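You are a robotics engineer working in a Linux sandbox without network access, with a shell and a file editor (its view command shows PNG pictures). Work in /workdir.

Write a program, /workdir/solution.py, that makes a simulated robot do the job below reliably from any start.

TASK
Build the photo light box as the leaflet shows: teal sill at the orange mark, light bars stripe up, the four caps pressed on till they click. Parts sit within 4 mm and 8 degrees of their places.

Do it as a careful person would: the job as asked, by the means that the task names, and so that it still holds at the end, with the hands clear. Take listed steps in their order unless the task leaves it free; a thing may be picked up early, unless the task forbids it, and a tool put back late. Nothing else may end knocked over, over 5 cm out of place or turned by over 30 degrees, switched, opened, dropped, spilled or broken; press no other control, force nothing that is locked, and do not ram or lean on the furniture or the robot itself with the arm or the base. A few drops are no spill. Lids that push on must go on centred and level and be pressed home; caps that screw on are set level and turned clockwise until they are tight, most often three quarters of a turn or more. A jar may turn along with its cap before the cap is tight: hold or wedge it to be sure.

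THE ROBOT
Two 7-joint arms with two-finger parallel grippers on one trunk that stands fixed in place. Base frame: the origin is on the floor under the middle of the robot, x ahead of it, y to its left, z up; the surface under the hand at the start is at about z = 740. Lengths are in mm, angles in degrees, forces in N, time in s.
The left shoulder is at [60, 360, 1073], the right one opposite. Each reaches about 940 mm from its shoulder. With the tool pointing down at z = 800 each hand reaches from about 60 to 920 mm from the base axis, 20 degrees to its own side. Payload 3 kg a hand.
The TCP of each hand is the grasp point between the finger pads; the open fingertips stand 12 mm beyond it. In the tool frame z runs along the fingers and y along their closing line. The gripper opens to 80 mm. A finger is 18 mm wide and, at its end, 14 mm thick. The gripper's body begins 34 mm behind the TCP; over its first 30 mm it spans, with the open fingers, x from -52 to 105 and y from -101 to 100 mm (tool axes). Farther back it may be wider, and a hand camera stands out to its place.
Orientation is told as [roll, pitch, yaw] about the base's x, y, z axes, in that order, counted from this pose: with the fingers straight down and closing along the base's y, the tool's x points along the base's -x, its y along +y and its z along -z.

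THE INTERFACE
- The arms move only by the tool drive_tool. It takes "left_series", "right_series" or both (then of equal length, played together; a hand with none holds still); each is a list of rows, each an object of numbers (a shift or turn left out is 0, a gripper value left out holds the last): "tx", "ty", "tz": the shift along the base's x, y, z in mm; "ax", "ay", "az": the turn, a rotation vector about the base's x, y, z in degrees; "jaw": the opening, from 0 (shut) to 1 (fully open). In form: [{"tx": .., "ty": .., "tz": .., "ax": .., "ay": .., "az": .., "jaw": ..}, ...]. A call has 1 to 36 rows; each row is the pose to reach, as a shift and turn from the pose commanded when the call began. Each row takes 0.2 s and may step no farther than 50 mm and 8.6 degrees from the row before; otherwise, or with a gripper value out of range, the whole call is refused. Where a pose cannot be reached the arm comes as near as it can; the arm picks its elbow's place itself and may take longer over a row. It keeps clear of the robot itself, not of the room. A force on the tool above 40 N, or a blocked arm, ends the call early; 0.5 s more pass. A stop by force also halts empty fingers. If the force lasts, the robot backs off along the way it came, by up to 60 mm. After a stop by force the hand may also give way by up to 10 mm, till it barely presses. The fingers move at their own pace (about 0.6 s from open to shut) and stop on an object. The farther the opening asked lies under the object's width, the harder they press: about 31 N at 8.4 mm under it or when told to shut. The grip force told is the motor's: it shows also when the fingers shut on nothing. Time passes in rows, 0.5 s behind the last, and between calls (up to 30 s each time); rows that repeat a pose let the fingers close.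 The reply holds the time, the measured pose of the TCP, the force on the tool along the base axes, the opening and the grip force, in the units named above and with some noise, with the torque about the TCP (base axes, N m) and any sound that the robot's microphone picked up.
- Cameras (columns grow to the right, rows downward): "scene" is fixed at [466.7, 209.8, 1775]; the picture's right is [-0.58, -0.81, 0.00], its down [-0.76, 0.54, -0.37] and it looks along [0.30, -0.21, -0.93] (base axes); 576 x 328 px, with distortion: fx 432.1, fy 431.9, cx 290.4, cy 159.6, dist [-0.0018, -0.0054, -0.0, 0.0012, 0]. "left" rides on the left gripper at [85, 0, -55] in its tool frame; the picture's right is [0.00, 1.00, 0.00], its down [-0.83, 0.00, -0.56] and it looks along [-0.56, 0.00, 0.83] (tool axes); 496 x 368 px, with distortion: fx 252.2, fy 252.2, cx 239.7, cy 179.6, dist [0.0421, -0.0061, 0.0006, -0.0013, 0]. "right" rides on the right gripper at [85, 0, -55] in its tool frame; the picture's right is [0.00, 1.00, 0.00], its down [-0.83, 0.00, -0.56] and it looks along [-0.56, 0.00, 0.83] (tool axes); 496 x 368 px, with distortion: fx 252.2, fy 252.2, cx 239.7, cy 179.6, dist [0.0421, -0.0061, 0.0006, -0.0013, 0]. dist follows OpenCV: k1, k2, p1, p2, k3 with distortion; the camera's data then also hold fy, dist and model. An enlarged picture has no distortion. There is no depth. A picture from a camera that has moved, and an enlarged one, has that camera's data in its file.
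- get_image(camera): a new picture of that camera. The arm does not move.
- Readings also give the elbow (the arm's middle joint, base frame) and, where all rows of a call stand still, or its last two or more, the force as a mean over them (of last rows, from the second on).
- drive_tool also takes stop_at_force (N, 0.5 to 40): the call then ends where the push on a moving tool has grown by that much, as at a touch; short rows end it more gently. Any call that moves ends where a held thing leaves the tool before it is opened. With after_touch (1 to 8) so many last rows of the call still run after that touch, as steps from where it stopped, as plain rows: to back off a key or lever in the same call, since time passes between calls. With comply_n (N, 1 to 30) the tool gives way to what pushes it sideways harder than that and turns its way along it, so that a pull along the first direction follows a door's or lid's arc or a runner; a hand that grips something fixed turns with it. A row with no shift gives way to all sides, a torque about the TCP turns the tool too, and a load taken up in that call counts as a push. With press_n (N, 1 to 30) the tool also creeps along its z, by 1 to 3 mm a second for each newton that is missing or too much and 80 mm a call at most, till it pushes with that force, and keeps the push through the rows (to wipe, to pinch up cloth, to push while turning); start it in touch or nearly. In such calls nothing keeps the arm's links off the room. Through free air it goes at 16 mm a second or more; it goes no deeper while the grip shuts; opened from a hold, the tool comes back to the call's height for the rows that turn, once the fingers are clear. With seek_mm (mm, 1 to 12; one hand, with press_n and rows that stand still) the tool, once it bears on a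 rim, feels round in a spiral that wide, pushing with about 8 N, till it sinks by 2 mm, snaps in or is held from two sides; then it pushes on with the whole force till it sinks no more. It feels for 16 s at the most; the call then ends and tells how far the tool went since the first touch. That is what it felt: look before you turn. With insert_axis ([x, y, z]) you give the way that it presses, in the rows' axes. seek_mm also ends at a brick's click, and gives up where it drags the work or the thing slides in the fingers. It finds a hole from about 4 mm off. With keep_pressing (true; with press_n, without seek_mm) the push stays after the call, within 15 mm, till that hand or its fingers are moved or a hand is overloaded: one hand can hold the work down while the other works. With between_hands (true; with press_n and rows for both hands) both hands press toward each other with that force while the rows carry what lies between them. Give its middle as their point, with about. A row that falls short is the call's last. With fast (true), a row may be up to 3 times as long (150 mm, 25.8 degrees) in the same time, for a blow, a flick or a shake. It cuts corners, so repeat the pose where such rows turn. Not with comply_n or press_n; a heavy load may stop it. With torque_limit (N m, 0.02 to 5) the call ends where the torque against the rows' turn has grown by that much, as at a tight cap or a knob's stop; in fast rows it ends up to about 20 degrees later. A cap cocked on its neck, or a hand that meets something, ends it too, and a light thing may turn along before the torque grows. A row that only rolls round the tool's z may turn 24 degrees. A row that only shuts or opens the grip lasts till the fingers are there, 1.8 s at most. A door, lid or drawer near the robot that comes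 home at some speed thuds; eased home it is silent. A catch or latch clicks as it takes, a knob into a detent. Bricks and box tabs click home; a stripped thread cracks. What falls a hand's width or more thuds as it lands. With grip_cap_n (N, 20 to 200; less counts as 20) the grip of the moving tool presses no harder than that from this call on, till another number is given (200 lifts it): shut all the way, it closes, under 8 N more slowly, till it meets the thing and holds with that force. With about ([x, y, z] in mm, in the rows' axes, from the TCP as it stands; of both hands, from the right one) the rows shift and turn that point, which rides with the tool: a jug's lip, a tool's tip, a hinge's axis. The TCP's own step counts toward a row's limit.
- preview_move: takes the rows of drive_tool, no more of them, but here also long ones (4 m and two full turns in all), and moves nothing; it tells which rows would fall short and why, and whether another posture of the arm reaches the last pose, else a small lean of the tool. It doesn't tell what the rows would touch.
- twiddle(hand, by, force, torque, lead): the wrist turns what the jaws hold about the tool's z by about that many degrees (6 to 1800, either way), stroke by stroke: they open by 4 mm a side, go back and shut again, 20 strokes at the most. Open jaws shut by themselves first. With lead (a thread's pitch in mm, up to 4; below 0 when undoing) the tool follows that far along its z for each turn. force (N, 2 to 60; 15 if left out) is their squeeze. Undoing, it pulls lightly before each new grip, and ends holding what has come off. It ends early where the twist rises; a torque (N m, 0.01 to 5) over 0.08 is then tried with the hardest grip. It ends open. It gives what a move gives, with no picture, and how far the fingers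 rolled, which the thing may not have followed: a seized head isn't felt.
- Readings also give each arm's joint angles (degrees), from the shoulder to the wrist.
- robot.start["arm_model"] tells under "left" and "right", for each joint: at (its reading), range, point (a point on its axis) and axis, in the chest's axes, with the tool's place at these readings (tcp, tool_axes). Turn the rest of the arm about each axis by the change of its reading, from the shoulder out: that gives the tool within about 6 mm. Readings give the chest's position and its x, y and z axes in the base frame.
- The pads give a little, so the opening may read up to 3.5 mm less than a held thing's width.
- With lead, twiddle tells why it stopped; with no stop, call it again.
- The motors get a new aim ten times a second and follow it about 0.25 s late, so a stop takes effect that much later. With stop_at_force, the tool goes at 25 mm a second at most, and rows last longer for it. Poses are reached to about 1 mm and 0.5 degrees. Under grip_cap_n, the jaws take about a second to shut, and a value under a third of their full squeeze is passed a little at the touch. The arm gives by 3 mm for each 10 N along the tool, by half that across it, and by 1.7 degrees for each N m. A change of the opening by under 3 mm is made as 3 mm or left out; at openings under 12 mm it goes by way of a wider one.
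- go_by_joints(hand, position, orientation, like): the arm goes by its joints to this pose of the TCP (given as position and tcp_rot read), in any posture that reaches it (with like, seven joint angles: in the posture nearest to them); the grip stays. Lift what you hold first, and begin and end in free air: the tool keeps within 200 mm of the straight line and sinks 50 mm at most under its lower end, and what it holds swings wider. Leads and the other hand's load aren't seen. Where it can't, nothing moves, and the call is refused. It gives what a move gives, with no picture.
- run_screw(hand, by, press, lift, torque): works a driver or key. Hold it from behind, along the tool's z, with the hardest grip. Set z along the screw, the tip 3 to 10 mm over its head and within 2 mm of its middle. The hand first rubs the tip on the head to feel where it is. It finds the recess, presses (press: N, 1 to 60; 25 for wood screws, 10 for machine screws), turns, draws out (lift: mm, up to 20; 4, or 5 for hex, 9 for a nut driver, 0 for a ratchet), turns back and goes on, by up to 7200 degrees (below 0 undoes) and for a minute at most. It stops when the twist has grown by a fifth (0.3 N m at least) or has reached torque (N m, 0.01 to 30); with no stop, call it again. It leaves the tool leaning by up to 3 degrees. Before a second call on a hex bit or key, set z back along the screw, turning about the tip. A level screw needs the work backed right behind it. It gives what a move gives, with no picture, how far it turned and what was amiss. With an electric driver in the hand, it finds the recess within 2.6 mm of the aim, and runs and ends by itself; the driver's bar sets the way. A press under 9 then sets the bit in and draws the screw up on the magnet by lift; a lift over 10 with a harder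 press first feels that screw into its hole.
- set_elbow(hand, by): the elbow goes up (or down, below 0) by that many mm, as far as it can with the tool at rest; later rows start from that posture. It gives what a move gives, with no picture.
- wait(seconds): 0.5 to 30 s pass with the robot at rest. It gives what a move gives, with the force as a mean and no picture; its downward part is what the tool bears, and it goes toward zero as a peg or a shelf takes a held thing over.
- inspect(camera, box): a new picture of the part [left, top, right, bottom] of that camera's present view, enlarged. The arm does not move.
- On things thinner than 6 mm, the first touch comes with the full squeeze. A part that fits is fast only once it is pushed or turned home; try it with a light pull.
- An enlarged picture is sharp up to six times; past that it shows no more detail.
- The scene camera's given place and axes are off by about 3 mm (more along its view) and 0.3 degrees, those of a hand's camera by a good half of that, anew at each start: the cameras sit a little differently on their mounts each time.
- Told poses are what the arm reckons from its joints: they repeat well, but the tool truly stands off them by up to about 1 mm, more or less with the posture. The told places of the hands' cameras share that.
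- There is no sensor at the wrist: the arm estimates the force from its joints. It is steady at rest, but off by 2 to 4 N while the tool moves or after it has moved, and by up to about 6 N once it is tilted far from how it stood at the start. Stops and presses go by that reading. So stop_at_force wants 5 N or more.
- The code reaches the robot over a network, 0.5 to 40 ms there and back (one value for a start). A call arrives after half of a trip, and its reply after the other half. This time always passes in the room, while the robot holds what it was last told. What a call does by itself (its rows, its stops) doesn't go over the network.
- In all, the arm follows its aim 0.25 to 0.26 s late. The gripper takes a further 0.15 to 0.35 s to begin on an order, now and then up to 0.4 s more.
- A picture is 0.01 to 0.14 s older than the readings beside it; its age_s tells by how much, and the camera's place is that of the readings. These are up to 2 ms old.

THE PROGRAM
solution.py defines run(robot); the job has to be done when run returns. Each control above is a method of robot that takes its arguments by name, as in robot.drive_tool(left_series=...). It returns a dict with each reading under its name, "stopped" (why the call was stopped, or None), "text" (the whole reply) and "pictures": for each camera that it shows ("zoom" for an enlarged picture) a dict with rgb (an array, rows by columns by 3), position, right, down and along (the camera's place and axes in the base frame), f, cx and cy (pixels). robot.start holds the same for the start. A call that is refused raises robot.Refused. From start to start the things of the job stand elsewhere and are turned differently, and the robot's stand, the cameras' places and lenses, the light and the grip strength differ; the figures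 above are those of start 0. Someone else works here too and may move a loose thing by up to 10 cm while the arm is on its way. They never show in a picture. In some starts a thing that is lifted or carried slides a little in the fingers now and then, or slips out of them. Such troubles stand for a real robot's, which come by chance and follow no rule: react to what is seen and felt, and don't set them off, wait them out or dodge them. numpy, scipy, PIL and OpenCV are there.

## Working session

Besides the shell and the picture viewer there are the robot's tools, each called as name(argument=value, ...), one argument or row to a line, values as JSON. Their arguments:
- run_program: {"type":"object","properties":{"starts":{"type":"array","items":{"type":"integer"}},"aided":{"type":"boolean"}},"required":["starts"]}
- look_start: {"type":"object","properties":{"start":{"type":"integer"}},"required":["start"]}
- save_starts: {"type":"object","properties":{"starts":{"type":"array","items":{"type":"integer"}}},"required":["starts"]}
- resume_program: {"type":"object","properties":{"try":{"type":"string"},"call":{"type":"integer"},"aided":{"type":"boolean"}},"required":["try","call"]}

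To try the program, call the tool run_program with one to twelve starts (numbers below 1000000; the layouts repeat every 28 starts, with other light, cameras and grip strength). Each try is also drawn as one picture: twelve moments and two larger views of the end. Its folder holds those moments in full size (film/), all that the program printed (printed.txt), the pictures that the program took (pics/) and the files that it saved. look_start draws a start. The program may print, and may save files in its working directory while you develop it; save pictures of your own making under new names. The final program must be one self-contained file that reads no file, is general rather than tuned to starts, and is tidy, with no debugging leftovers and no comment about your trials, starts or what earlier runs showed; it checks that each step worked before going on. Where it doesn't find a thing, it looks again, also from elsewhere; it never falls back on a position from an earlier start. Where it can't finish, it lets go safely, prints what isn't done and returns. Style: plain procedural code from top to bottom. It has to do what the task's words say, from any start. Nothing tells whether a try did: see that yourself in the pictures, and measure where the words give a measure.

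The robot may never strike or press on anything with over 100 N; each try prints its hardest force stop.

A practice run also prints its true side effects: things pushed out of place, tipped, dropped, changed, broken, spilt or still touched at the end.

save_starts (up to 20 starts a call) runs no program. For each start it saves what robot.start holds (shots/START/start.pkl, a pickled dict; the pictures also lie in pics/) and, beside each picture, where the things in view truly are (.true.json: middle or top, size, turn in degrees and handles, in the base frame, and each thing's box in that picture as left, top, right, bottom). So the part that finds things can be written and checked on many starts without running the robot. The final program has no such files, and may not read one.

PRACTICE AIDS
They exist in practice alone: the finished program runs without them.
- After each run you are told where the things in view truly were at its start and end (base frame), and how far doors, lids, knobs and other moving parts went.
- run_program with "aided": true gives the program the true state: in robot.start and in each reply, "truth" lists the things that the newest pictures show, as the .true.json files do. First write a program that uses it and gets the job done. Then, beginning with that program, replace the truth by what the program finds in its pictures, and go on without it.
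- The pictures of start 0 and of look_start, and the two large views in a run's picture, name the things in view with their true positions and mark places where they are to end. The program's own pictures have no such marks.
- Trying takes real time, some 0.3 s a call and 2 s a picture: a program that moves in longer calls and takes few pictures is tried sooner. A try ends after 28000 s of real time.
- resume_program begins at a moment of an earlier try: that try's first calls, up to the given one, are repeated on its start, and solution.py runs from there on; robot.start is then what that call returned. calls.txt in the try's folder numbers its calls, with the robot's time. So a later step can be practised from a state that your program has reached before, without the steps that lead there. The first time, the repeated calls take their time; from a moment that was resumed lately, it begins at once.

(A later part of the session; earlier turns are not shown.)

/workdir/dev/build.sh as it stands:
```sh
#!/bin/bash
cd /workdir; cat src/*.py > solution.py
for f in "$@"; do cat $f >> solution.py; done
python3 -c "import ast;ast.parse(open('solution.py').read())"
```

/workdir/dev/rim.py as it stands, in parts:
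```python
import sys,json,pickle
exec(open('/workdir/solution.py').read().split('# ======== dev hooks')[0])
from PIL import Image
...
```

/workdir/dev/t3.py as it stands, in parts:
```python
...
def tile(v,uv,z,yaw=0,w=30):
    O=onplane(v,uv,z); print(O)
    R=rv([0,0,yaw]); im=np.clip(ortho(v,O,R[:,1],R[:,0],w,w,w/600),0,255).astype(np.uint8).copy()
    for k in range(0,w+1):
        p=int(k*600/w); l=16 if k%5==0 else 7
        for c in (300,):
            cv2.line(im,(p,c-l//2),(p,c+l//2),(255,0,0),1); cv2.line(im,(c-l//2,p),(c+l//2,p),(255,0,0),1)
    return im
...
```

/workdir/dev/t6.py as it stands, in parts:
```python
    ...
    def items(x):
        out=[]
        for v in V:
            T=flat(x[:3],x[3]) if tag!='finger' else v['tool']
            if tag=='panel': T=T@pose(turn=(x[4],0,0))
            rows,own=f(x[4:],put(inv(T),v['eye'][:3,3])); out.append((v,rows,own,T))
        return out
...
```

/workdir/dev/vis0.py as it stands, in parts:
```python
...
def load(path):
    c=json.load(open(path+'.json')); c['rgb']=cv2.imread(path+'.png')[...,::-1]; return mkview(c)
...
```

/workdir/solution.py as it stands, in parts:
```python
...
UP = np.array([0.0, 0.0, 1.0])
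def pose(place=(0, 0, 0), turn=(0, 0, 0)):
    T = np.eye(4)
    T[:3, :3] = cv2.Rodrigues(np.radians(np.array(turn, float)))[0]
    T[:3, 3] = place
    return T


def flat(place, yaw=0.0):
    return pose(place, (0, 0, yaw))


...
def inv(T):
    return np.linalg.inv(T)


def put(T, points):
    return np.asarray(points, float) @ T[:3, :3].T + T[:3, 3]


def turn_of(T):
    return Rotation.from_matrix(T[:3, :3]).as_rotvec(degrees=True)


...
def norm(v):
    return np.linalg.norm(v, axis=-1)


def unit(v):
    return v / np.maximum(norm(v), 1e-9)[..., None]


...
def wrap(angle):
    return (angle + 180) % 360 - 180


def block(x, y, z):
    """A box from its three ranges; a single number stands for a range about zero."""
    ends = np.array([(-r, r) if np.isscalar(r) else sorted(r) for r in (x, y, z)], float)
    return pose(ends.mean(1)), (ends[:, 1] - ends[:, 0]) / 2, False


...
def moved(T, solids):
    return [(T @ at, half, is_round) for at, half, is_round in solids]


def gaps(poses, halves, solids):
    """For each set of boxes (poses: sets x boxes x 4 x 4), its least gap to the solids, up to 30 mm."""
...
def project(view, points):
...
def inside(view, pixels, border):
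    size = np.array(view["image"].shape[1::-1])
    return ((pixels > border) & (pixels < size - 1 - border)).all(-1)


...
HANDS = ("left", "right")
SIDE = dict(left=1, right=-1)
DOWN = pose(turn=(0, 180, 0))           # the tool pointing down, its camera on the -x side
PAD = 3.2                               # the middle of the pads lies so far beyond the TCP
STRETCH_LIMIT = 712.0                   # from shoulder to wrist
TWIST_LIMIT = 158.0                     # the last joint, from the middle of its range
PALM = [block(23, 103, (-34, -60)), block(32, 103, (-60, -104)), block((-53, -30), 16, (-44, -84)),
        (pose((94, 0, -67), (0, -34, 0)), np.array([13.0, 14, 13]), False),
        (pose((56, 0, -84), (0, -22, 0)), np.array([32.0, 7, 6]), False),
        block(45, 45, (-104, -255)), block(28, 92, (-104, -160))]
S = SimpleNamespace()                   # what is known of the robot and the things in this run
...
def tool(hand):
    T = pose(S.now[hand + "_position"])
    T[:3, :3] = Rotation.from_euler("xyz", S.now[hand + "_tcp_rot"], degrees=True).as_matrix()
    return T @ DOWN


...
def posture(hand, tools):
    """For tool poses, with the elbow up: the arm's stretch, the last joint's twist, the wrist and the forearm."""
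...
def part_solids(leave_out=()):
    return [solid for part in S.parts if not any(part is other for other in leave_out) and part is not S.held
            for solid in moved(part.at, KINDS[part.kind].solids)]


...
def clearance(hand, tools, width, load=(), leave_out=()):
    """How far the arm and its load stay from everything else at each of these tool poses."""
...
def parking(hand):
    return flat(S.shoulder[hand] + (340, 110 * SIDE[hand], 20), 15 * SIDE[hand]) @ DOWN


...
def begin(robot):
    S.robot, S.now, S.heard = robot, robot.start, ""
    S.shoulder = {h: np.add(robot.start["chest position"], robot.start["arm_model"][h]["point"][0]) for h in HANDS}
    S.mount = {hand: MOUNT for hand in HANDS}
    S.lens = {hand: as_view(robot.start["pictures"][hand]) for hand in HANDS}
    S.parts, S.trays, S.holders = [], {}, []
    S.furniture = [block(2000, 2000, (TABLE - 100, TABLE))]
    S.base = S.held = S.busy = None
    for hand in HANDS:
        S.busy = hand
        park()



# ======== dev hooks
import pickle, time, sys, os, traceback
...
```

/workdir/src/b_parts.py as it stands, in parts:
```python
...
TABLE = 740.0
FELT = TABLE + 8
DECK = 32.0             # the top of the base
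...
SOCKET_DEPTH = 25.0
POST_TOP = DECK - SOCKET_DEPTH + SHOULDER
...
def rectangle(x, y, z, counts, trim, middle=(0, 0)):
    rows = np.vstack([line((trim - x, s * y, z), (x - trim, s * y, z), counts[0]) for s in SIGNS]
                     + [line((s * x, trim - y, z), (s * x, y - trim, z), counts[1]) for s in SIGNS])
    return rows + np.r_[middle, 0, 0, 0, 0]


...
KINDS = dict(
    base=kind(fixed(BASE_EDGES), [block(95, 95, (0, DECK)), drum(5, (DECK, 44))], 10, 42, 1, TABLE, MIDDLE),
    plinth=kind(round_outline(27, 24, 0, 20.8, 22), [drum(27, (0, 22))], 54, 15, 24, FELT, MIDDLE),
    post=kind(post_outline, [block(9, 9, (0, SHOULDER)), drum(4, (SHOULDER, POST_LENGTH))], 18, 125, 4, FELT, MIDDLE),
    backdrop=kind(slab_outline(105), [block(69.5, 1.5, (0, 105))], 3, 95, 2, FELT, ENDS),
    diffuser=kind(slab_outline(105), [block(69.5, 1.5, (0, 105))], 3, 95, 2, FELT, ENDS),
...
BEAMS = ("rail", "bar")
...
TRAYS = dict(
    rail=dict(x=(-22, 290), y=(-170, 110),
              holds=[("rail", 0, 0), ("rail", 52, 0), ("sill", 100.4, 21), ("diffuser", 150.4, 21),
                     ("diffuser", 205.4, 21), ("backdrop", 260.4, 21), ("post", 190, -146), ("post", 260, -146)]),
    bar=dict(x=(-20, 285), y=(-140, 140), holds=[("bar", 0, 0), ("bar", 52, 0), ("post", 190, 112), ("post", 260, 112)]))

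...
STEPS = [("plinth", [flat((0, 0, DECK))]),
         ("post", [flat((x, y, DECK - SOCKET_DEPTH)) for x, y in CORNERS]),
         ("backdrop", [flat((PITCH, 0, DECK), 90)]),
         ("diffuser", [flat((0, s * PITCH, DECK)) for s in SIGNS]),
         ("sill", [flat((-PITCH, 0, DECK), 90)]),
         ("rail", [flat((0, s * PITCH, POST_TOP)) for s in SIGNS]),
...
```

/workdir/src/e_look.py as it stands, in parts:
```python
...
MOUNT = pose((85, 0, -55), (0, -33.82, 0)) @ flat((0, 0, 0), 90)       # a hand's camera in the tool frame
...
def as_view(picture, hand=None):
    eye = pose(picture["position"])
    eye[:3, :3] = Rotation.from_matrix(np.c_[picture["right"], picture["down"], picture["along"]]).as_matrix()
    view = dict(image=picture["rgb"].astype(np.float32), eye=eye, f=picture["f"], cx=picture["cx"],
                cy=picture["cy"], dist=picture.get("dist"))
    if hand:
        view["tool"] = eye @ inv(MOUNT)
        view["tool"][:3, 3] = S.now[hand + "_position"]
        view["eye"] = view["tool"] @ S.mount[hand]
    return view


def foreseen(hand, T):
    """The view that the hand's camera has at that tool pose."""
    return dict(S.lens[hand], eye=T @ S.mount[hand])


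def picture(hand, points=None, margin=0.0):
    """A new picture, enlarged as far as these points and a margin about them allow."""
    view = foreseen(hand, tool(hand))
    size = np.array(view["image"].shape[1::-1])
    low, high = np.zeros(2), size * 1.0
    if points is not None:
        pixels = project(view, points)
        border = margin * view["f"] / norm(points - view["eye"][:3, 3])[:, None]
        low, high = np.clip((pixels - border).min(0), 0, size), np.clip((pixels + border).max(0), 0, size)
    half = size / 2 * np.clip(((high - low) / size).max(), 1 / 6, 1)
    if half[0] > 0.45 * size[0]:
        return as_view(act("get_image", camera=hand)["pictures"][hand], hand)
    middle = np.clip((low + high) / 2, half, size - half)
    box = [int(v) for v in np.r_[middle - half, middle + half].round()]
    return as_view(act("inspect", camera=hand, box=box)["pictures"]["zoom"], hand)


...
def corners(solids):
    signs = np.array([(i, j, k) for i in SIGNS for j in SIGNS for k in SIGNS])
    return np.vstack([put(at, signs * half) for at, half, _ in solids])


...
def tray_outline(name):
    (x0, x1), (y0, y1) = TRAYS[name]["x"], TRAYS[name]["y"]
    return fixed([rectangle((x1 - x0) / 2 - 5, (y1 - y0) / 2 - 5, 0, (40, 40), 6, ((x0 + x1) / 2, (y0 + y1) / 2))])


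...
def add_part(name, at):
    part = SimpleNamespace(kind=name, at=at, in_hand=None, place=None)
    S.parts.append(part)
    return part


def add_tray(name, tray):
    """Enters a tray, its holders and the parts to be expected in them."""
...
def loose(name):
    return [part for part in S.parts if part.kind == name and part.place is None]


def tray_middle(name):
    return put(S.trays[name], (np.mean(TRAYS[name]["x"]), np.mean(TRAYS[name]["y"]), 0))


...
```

View /workdir/m.png

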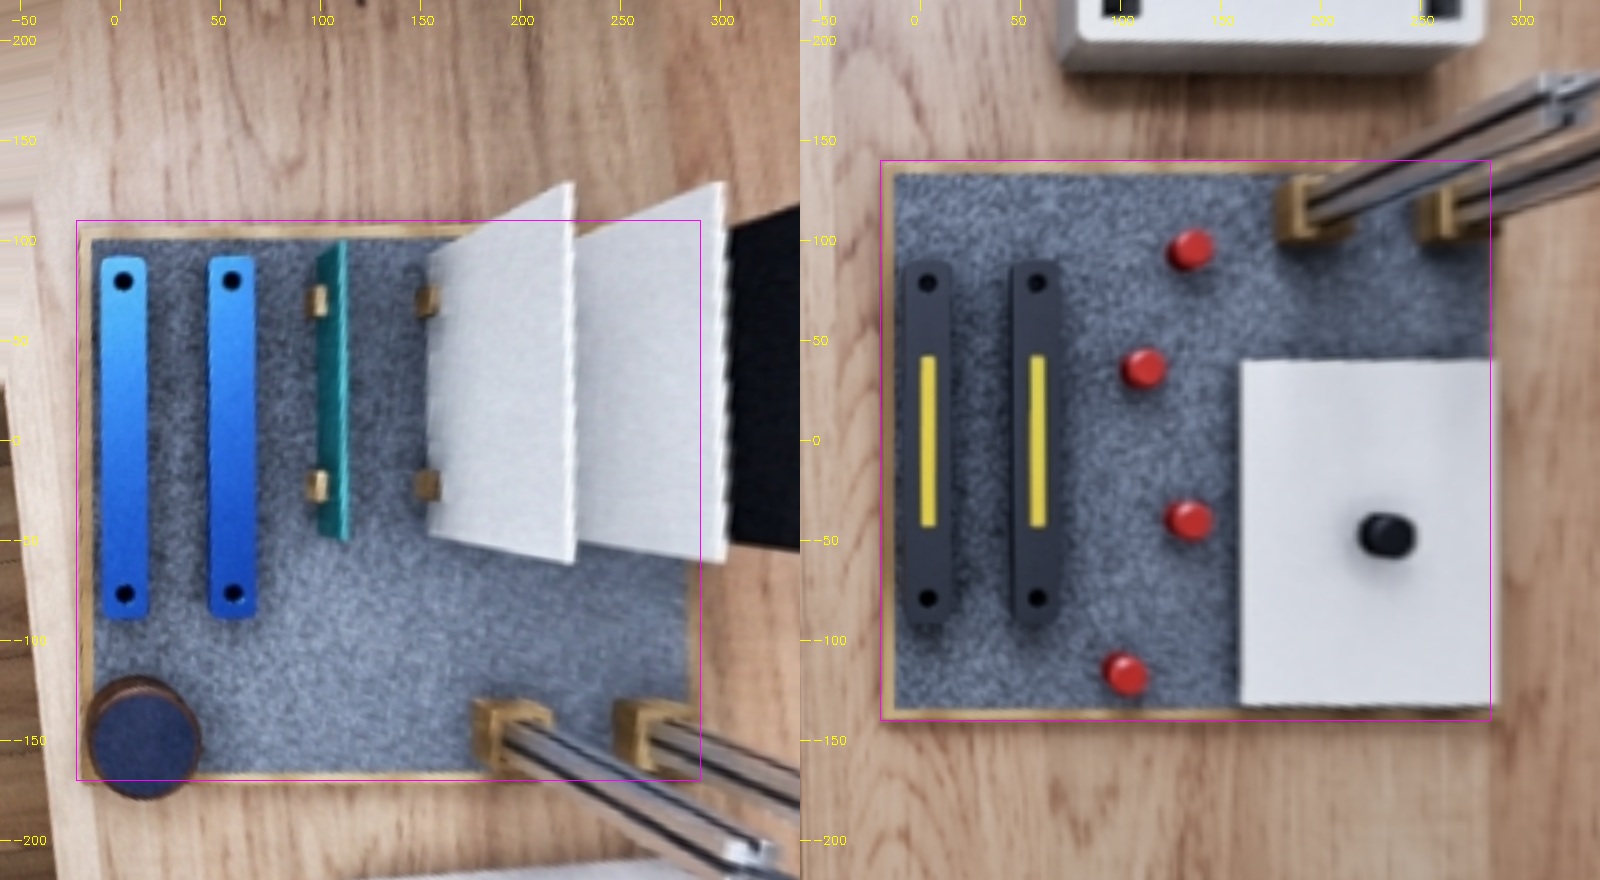

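```bash
cd /workdir && python3 - <<'E'
import re
p='src/b_parts.py'; s=open(p).read()
s=s.replace('rail=dict(x=(-22, 290), y=(-170, 110),','rail=dict(x=(-20, 290), y=(-173, 107),').replace('bar=dict(x=(-20, 285), y=(-140, 140),','bar=dict(x=(-20, 290), y=(-140, 140),')
open(p,'w').write(s)
p='src/e_look.py'; s=open(p).read()
s=s.replace('rectangle((x1 - x0) / 2 - 5, (y1 - y0) / 2 - 5, 0,','rectangle((x1 - x0) / 2 - 6, (y1 - y0) / 2 - 6, 0,')
open(p,'w').write(s)
E
cat > src/f_plan.py <<'E'
# ---------------------------------------------------------------- choosing a hand and a grip

# How far a part is lifted to come free of its holder, and how far above its place it first meets something.
LIFT = dict(base=0, plinth=20, post=30, backdrop=25, diffuser=25, sill=25, rail=20, bar=20, cap=20, roof=20)
ENTRY = dict(base=0, plinth=12, post=SOCKET_DEPTH, backdrop=POST_TOP - DECK, diffuser=POST_TOP - DECK,
             sill=POST_TOP - DECK, rail=27.5, bar=19.5, cap=9.5, roof=29)


def open_width(name):
    return KINDS[name].width + (16 if name in SLABS else 14)


def grips(name):
    """Ways to hold a part: the middle of the pads in its frame, the tool's lean and what that costs in sureness."""
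    ways = []
    for lean in (0, -10, 10, -20, 20, -30, 30, -40, 40):
        dip = 9.5 * np.sin(np.radians(abs(lean))) - 8.8 * (1 - np.cos(np.radians(lean)))
        for along in (0, -15, 15, -30, 30, -45, 45) if name in SLABS + BEAMS else (0,):
            for higher in (0, 4) if name in SLABS else (0 if name in BEAMS or name == "post" else dip,):
                cost = (lean / (20 if name in SLABS or name == "post" else 12)) ** 2 + (along / 30) ** 2
                ways.append((pose((along, 0, KINDS[name].grip_height + higher)), pose(turn=(0, lean, 0)),
                             cost + (higher / 4 if name in SLABS else 0)))
    return ways


def end_in_view(hand, name, grip):
    """Whether the hand's camera sees a tip of the part, with some room about it."""
    view = foreseen(hand, grip)
    return inside(view, project(view, KINDS[name].tips), 12).any()


def strain(hand, tools, heights):
    """What it costs to stand at these tool poses and at these heights above them."""
    cost = np.zeros(len(tools))
    for height in heights:
        span, twist, _, _ = posture(hand, pose(height * UP) @ tools)
        here = (np.maximum(span - STRETCH_LIMIT + 30, 0) / 20) ** 2 + (np.maximum(np.abs(twist) - 135, 0) / 15) ** 2
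        cost = np.maximum(cost, np.where((span < STRETCH_LIMIT) & (np.abs(twist) < TWIST_LIMIT - 4), here, np.inf))
    return cost


def crowding(hand, name, tools, heights, part):
    """What it costs to come so near to other things with open fingers."""
    gap = np.min([clearance(hand, pose((h + 5) * UP) @ tools, open_width(name), leave_out=[part]) for h in heights], 0)
    return np.where(gap > 3, (np.maximum(12 - gap, 0) / 4) ** 2, np.inf)


def best_turn(hand, part, at, ways, heights, skews=(0,), falls=(0,)):
    """For each way to hold the part at that pose: the least cost, the tool's pose and how far the part has to fall."""
    turns = KINDS[part.kind].turns
    options = [(flat((0, 0, 0), 360 * k / turns), skew) for k in range(turns) for skew in skews]
    tools = np.array([at @ turn @ pads @ pose(turn=(skew, 0, 0)) @ lean @ DOWN @ pose(-PAD * UP)
                      for pads, lean, _ in ways for turn, skew in options])
    base = np.tile([(skew / 5) ** 2 for _, skew in options], len(ways)) + strain(hand, tools, heights)
    base += 0.002 * np.abs(posture(hand, tools)[1] - 45 * SIDE[hand])
    costs = np.full((len(tools), len(falls)), np.inf)
    usable = np.isfinite(base)
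    for column, fall in enumerate(falls if usable.any() else ()):
        costs[usable, column] = base[usable] + fall / 3 + crowding(
            hand, part.kind, tools[usable], [max(h, fall) for h in heights], part)
    costs = costs.reshape(len(ways), -1)
    choice = costs.argmin(1)
    index = np.arange(len(ways)) * len(options) + choice // len(falls)
    return costs.min(1), tools[index], np.array(falls)[choice % len(falls)]


def plan_for(hand, part, place):
    """The best way for that hand to bring the part to a place."""
    name = part.kind
    nearly = part.at @ pose(-KINDS[name].grip_height * UP * 0)
    tools = [pads @ lean @ DOWN @ pose(-PAD * UP) for pads, lean, _ in grips(name)]
    ways = [way for way, T in zip(grips(name), tools)
            if gaps(np.array([[T @ at for at, _, _ in PALM]]), np.array([half for _, half, _ in PALM]),
                    KINDS[name].solids)[0] > 2]
    tools = [pads @ lean @ DOWN @ pose(-PAD * UP) for pads, lean, _ in ways]
    cost = np.array([way[2] + 3 * (not end_in_view(hand, name, T)) for way, T in zip(ways, tools)])
    skews = (0, -4, 4, -8, 8, -12, 12, -16, 16) if name in SLABS else (0,)
    pick_cost, picks, _ = best_turn(hand, part, nearly, ways, (0, LIFT[name], 60), skews)
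    if not np.isfinite(pick_cost).any():
        return SimpleNamespace(cost=np.inf)
    falls = (0, 5, 10, 15, 20, 25, 30, 40, 50, 65, 80) if name == "sill" else (0,)
    top = ENTRY[name] + (40 if name in SLABS else 25)
    place_cost, places, fall = best_turn(hand, part, place, ways, (0, top / 2, top), falls=falls)
    cost += pick_cost + place_cost
    best = cost.argmin()
    return SimpleNamespace(cost=cost[best], hand=hand, part=part, grip=tools[best], pick=inv(part.at) @ picks[best],
                           turn=inv(place) @ places[best] @ inv(tools[best]), fall=fall[best],
                           info=(ways[best][0][[0, 2], 3], turn_of(ways[best][1])[1], pick_cost[best], place_cost[best]))


E
cat > dev/plan_test.py <<'E'
import sys,json,pickle,time
exec(open('/workdir/solution.py').read().split('# ======== dev hooks')[0])
np.set_printoptions(precision=1,suppress=True,linewidth=200)
def things(n):
    out=[]
    for c in('scene','left','right'):
        for t in json.load(open(f'shots/{n}/pics/000_{c}.true.json'))['things']:
            if all(norm(np.subtract(t['centre'],o['centre']))>3 for o in out): out.append(t)
    return out
def setup(n):
    st=pickle.load(open(f'shots/{n}/start.pkl','rb'))
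    S.now=dict(st); S.shoulder={h:np.add(st['chest position'],st['arm_model'][h]['point'][0]) for h in HANDS}
    for h in HANDS: S.now[h+'_position']=parking(h)[:3,3]; S.now[h+'_tcp_rot']=[0,0,15*SIDE[h]]
    S.mount={h:MOUNT for h in HANDS}; S.lens={h:as_view(st['pictures'][h]) for h in HANDS}
    S.parts,S.trays,S.holders=[],{},[]; S.furniture=[block(2000,2000,(TABLE-100,TABLE))]; S.base=S.held=S.busy=None
    th=things(n)
    for name,key in(('rail','side rail'),('bar','light bar')):
        b=sorted([t for t in th if t['name']==key],key=lambda t:norm(np.array(t['centre'][:2])))
        b=b[0]; yaw=wrap(b['yaw']+90); yaw=yaw if abs(yaw)<90 else wrap(yaw+180)
        add_tray(name,flat((*b['centre'][:2],FELT),yaw))
    for t in th:
        k={'light box base':'base','show plinth':'plinth','corner cap':'cap','diffuser roof':'roof'}.get(t['name'])
        if k:
            p=add_part(k,flat((*t['centre'][:2],t['foot_top_z'][0]),t['yaw']+90*(k=='base')))
            if k=='base': S.base=p
    forward=unit(sum(tray[:3,0] for tray in S.trays.values()))
    S.bench=flat((0,0,TABLE),np.degrees(np.arctan2(forward[1],forward[0])))
    rims=put(inv(S.bench),corners([s for name,tray in S.trays.items() for s in moved(tray,[block(TRAYS[name]['x'],TRAYS[name]['y'],0)])]))
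    S.front=rims[:,0].min()
    S.furniture+=moved(S.bench@pose((rims[:,0].max()+10,0,0),(0,28,0)),[block((0,100),900,(0,340))])
def drag(limit):
    best=None
    trays=[s for name,tray in S.trays.items() for s in moved(tray,[block(TRAYS[name]['x'],TRAYS[name]['y'],(-8,20))])]+part_solids([S.base])
    hands=[min(HANDS,key=lambda h:norm(tray_middle(n)-S.shoulder[h])) for n in TRAYS]
    for dx in range(-130,1,5):
        for dy in range(-60,61,5):
            if np.hypot(dx,dy)>limit: continue
            at=pose(S.bench[:3,:3]@(dx,dy,0))@S.base.at
            if put(inv(S.bench),corners(moved(at,[block(95,95,0)])))[:,0].min()<S.front-20 and dx<0: continue
            if gaps((at@pose((0,0,16)))[None,None],np.array([[95,95,16.]]),trays)[0]<10 and (dx or dy): continue
            c=sum(w*max(norm((at[:3,3]-S.shoulder[h])[:2])-690,0)**2 for h,w in zip(hands,(2,1)))+0.02*(dx*dx+dy*dy)
            if best is None or c<best[0]: best=(c,at,dx,dy)
    S.base.at=best[1]; return best[2:]
if __name__=='__main__':
  limit=float(sys.argv[1])
  for n in map(int,sys.argv[2:]):
    setup(n); b0=S.base.at[:2,3].copy(); d=drag(limit); t=time.time(); out=[]
    for name,places in STEPS:
        for place in sorted(places,key=lambda p:-norm((S.base.at@p)[:2,3])):
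            if not loose(name): continue
            pl=min((plan_for(h,p,S.base.at@place) for h in HANDS for p in loose(name)),key=lambda p:p.cost)
            if np.isfinite(pl.cost):
                if pl.cost>3.5: out.append(f'{name}:{pl.hand[0]} c{pl.cost:.0f}(p{pl.info[2]:.0f} q{pl.info[3]:.0f}) a{pl.info[0][0]:.0f} l{pl.info[1]:.0f}'+(f' fall{pl.fall}' if pl.fall else ''))
                part=pl.part
            else: out.append(name+':FAIL'); part=loose(name)[0]
            part.at=S.base.at@place; part.place=place
    print(n,b0,d,f'{time.time()-t:.1f}s',' | '.join(out),flush=True)
E
dev/build.sh; nproc; for l in 45 130; do echo LIMIT $l; seq 0 19 | xargs -P 8 -n 3 env OMP_NUM_THREADS=1 python3 dev/plan_test.py $l | sort -n; done
```

```text
2
LIMIT 45
0 [710. -37.] (-40, 20) 14.3s backdrop:l c5(p4 q1) a-15 l-10 | sill:l c13(p1 q10) a-30 l10 fall30 | cap:r c5(p3 q2) a0 l-10
1 [746. -94.] (-40, 20) 15.8s post:l c4(p4 q0) a0 l-10 | backdrop:l c18(p6 q7) a0 l-40 | sill:l c13(p1 q10) a-30 l10 fall30 | rail:l c4(p2 q0) a-15 l-10 | cap:r c5(p3 q2) a0 l0
2 [696. -91.] (-40, 15) 11.8s sill:l c13(p1 q10) a-30 l10 fall30 | cap:r c5(p2 q2) a0 l0
3 [700. -91.] (-40, 20) 13.9s backdrop:l c6(p3 q2) a-30 l-10 | sill:l c13(p1 q10) a-30 l10 fall30 | cap:r c5(p3 q2) a0 l0
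4 [709. -96.] (-40, 20) 14.4s plinth:l c4(p3 q0) a0 l-10 | backdrop:l c6(p3 q1) a-30 l-10 | sill:l c13(p1 q10) a-30 l10 fall30 | cap:r c5(p2 q2) a0 l0
5 [649. 391.] (0, 0) 13.4s sill:l c13(p1 q10) a-30 l10 fall30 | cap:l c5(p2 q2) a0 l0 | roof:FAIL
6 [745. -36.] (-40, 20) 11.2s backdrop:l c15(p14 q0) a0 l0 | sill:l c27(p0 q25) a-15 l-20 fall65 | cap:FAIL | roof:FAIL
7 [764. -91.] (-40, 20) 16.7s post:l c4(p3 q0) a0 l-10 | backdrop:FAIL | sill:l c13(p1 q10) a-30 l10 fall30 | cap:r c5(p2 q2) a0 l0
8 [757. -50.] (-40, 20) 10.2s backdrop:FAIL | sill:l c13(p1 q10) a-30 l10 fall30 | bar:r c4(p2 q2) a-15 l-10 | cap:r c5(p2 q2) a0 l-10
9 [758. -90.] (-40, 15) 13.5s plinth:l c8(p5 q0) a0 l-20 | backdrop:l c4(p4 q0) a0 l-10 | sill:FAIL | cap:r c5(p2 q2) a0 l0
10 [690.  20.] (-40, -20) 14.4s plinth:l c6(p5 q0) a0 l-10 | sill:l c13(p1 q10) a-30 l10 fall30 | cap:r c5(p2 q2) a0 l-10
11 [ 753. -151.] (-40, 20) 11.8s plinth:FAIL | backdrop:FAIL | diffuser:l c4(p0 q2) a0 l-30 | sill:l c13(p1 q10) a-30 l10 fall30 | cap:r c5(p3 q2) a0 l0
12 [749.  10.] (-45, 0) 14.4s sill:l c13(p1 q10) a-30 l10 fall30 | bar:r c4(p2 q2) a-15 l-10 | cap:r c5(p3 q2) a0 l-10
13 [689. -89.] (-40, 10) 15.8s plinth:r c4(p1 q0) a0 l-20 | sill:l c13(p1 q10) a-30 l10 fall30 | cap:r c5(p3 q2) a0 l0
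14 [717. -42.] (-40, 20) 11.2s sill:l c13(p1 q10) a-30 l10 fall30 | cap:r c5(p2 q2) a0 l0
15 [714. -84.] (-40, 20) 14.4s plinth:l c6(p5 q0) a0 l-10 | backdrop:l c4(p3 q1) a-15 l-10 | sill:l c13(p1 q10) a-30 l10 fall30 | cap:r c5(p2 q2) a0 l0
16 [ 744. -142.] (-40, 20) 14.7s post:l c4(p3 q0) a0 l-20 | backdrop:FAIL | sill:l c13(p1 q10) a-30 l10 fall30 | rail:r c4(p2 q0) a-30 l-10 | cap:r c5(p3 q2) a0 l-10
17 [672. -95.] (-15, 25) 12.3s plinth:FAIL | sill:l c15(p1 q12) a-30 l0 fall30 | cap:r c5(p2 q2) a0 l0
18 [740.   8.] (-45, 0) 12.8s backdrop:l c10(p8 q1) a-15 l-10 | sill:l c13(p1 q10) a-30 l10 fall30 | cap:r c5(p3 q2) a0 l0 | roof:r c5(p4 q0) a0 l10
19 [707. -42.] (-40, 20) 14.2s sill:l c13(p1 q10) a-30 l10 fall30 | cap:r c5(p2 q2) a0 l-10
LIMIT 130
0 [710. -37.] (-45, 25) 13.4s backdrop:l c5(p4 q1) a0 l-10 | sill:l c13(p1 q10) a-30 l10 fall30 | cap:r c5(p3 q2) a0 l-10
1 [746. -94.] (-115, 60) 14.9s sill:l c13(p1 q10) a-30 l10 fall30 | cap:r c5(p3 q2) a0 l0
2 [696. -91.] (-55, 15) 12.4s sill:l c13(p1 q10) a-30 l10 fall30 | cap:r c5(p2 q2) a0 l0
3 [700. -91.] (-65, 35) 14.2s backdrop:l c4(p3 q0) a-15 l-10 | sill:l c13(p1 q10) a-30 l10 fall30 | cap:r c5(p3 q2) a0 l0
4 [709. -96.] (-60, 40) 13.8s plinth:l c4(p3 q0) a0 l-10 | backdrop:l c4(p4 q0) a0 l-10 | sill:l c13(p1 q10) a-30 l10 fall30 | cap:r c5(p2 q2) a0 l0
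5 [649. 391.] (0, 0) 13.4s sill:l c13(p1 q10) a-30 l10 fall30 | cap:l c5(p2 q2) a0 l0 | roof:FAIL
6 [745. -36.] (-50, 40) 11.8s backdrop:l c15(p14 q0) a0 l0 | sill:l c15(p0 q11) a-30 l20 fall25 | cap:r c8(p3 q2) a0 l-20 | roof:FAIL
7 [764. -91.] (-125, 30) 16.2s sill:l c13(p1 q10) a-30 l10 fall30 | cap:r c5(p2 q2) a0 l0
8 [757. -50.] (-65, 50) 10.1s backdrop:l c17(p14 q1) a-30 l0 | sill:l c13(p1 q10) a-30 l10 fall30 | cap:r c5(p2 q2) a0 l0
9 [758. -90.] (-120, 15) 13.2s plinth:FAIL | backdrop:l c4(p4 q0) a0 l-10 | sill:l c15(p1 q12) a-30 l10 fall30 | cap:r c5(p2 q2) a0 l0
10 [690.  20.] (-40, -20) 14.3s plinth:l c6(p5 q0) a0 l-10 | sill:l c13(p1 q10) a-30 l10 fall30 | cap:r c5(p2 q2) a0 l-10
11 [ 753. -151.] (-105, 55) 12.2s plinth:FAIL | backdrop:l c7(p5 q1) a-30 l-10 | sill:l c13(p1 q10) a-30 l10 fall30 | cap:r c5(p2 q2) a0 l0
12 [749.  10.] (-100, -15) 14.1s sill:l c13(p1 q10) a-30 l10 fall30 | cap:r c5(p3 q2) a0 l0
13 [689. -89.] (-50, 15) 15.2s plinth:r c4(p1 q0) a0 l-20 | sill:l c13(p1 q10) a-30 l10 fall30 | cap:r c5(p3 q2) a0 l0
14 [717. -42.] (-70, 40) 11.3s sill:l c13(p1 q10) a-30 l10 fall30 | cap:r c5(p2 q2) a0 l0
15 [714. -84.] (-60, 20) 14.2s plinth:r c5(p4 q0) a0 l-10 | backdrop:l c4(p3 q0) a0 l-10 | sill:l c13(p1 q10) a-30 l10 fall30 | cap:r c5(p2 q2) a0 l0
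16 [ 744. -142.] (-100, 45) 15.3s backdrop:l c8(p5 q2) a-30 l-10 | sill:l c13(p1 q10) a-30 l10 fall30 | cap:r c5(p2 q2) a0 l0
17 [672. -95.] (-15, 25) 11.7s plinth:FAIL | sill:l c15(p1 q12) a-30 l0 fall30 | cap:r c5(p2 q2) a0 l0
18 [740.   8.] (-65, 10) 12.5s backdrop:l c9(p8 q0) a-15 l0 | sill:l c13(p1 q10) a-30 l10 fall30 | cap:r c5(p3 q2) a0 l0 | roof:r c5(p4 q0) a0 l10
19 [707. -42.] (-45, 20) 14.4s sill:l c13(p1 q10) a-30 l10 fall30 | cap:r c5(p2 q2) a0 l-10
```

```bash
cd /workdir && cat > dev/topview.py <<'E'
import sys
sys.argv=[sys.argv[0]]+sys.argv[1:]
src=open('/workdir/dev/plan_test.py').read().split("if __name__")[0]; exec(src)
ims=[]
for n in map(int,sys.argv[1:]):
    setup(n); im=np.full((560,1100,3),255,np.uint8)
    c=put(inv(S.bench),S.base.at[:3,3])
    def px(P):
        q=put(inv(S.bench),P); return np.c_[550-(q[:,1]-c[1]),300-(q[:,0]-c[0])].round().astype(np.int32)
    for sol,col in((S.furniture[1:-1],(150,150,150)),(part_solids(),(200,0,0))):
        for s in sol:
            if s[2]: cv2.circle(im,tuple(map(int,px(s[0][None,:3,3])[0])),int(s[1][0]),col,1)
            else: cv2.polylines(im,[cv2.convexHull(px(corners([s])))],True,col,1)
    for h in HANDS:
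        cv2.circle(im,tuple(map(int,px(S.shoulder[h][None])[0])),800,(0,150,0),1)
    cv2.putText(im,f'{n} '+' '.join(f"{p.kind}{p.at[:3,3].round()}" for p in S.parts if p.kind in('plinth','roof')),(5,20),0,0.6,(0,0,0))
    ims.append(im[:500])
ims+= [ims[0]*0]*(len(ims)%2)
cv2.imwrite('m.png',np.vstack([np.hstack(ims[i:i+2]) for i in range(0,len(ims),2)])[...,::-1])
E
python3 dev/topview.py 5 6 9 11 17 8
```

```text
(no output)
```

View /workdir/m.png

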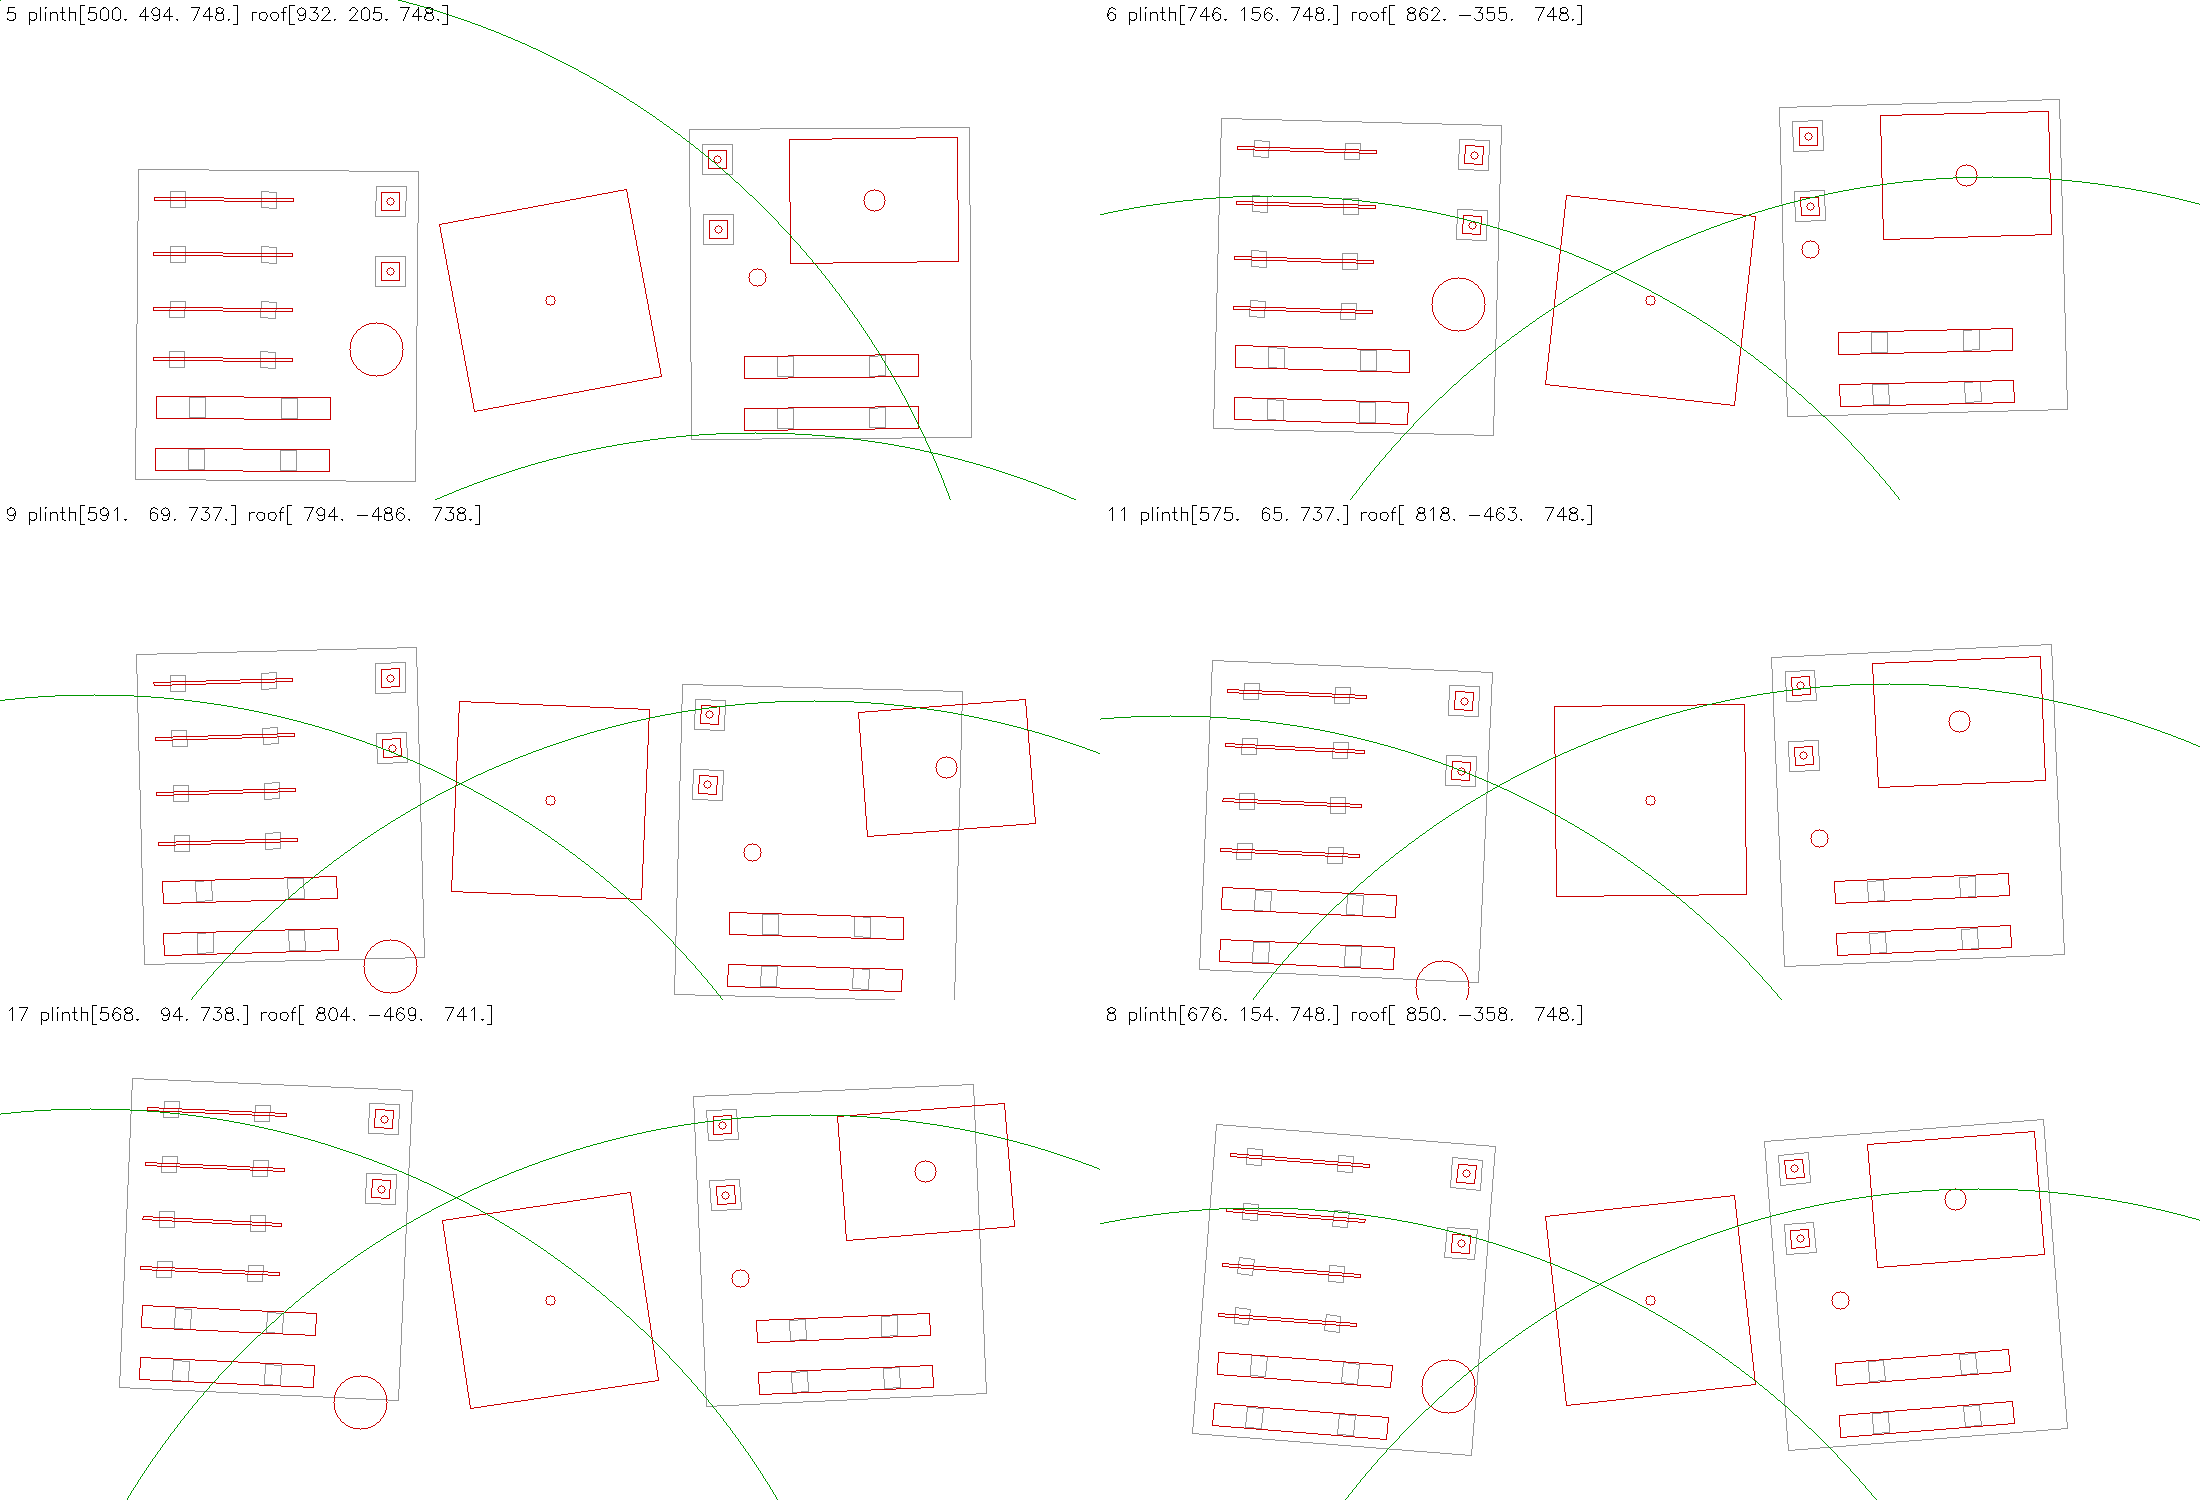

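```bash
cd /workdir && cat > dev/t7.py <<'E'
src=open('/workdir/dev/plan_test.py').read().split("if __name__")[0]; exec(src)
for n in range(20):
    print(n,[(t['name'][:12],t['centre'],t['yaw'],t['tilt']) for t in things(n) if t['tilt']>0 and 'panel' not in t['name']], [t['tilt'] for t in things(n) if 'panel' in t['name']])
for n in(5,6):
    setup(n); drag(130); part=loose('roof')[0]
    for h in HANDS:
        ways=grips('roof'); c,T,_=best_turn(h,part,part.at,ways,(0,20,60)); print(n,h,c)
        c,T,_=best_turn(h,part,S.base.at@STEPS[-1][1][0],ways,(0,20,55)); print(n,h,c)
E
python3 dev/t7.py
```

```text
0 [] [3, 3, 3]
1 [] [3, 3, 3]
2 [] [3, 3, 3]
3 [] [3, 3, 3]
4 [('show plinth', [569.0, 108.0, 757.0], -92.0, 14)] [3, 3, 3]
5 [] [3, 3, 3]
6 [] [3, 3, 3]
7 [] [3, 3, 3]
8 [] [3, 3, 3]
9 [('show plinth', [591.0, 69.0, 757.0], 59.0, 14), ('diffuser roo', [794.0, -486.0, 757.0], -85.0, 4)] [3, 3, 3]
10 [('show plinth', [563.0, 236.0, 758.0], 74.0, 18)] [3, 3, 3]
11 [('show plinth', [575.0, 65.0, 757.0], 37.0, 14)] [3, 3, 3]
12 [] [3, 3, 3]
13 [] [3, 3, 3]
14 [] [3, 3, 3]
15 [] [3, 3, 3]
16 [] [3, 3, 3]
17 [('show plinth', [568.0, 94.0, 758.0], 155.0, 16), ('diffuser roo', [804.0, -469.0, 758.0], -85.0, 3)] [3, 3, 3]
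18 [('diffuser roo', [858.0, -384.0, 758.0], 102.0, 3)] [3, 3, 3]
19 [('diffuser roo', [818.0, -433.0, 758.0], -75.0, 4)] [3, 3, 3]
5 left [inf inf inf inf inf inf inf inf inf]
5 left [0.1 0.1 0.1 0.1 0.1 0.2 0.1 0.2 0.1]
5 right [inf inf inf inf inf inf inf inf inf]
5 right [inf inf inf inf inf inf inf inf inf]
6 left [inf inf inf inf inf inf inf inf inf]
6 left [0.1 0.2 0.1 0.2 0.1 0.2 0.2 0.2 0.1]
6 right [inf inf inf inf inf inf inf inf inf]
6 right [0.1 0.1 0.1 0.1 1.1 0.2 0.6 0.2 0.2]
```

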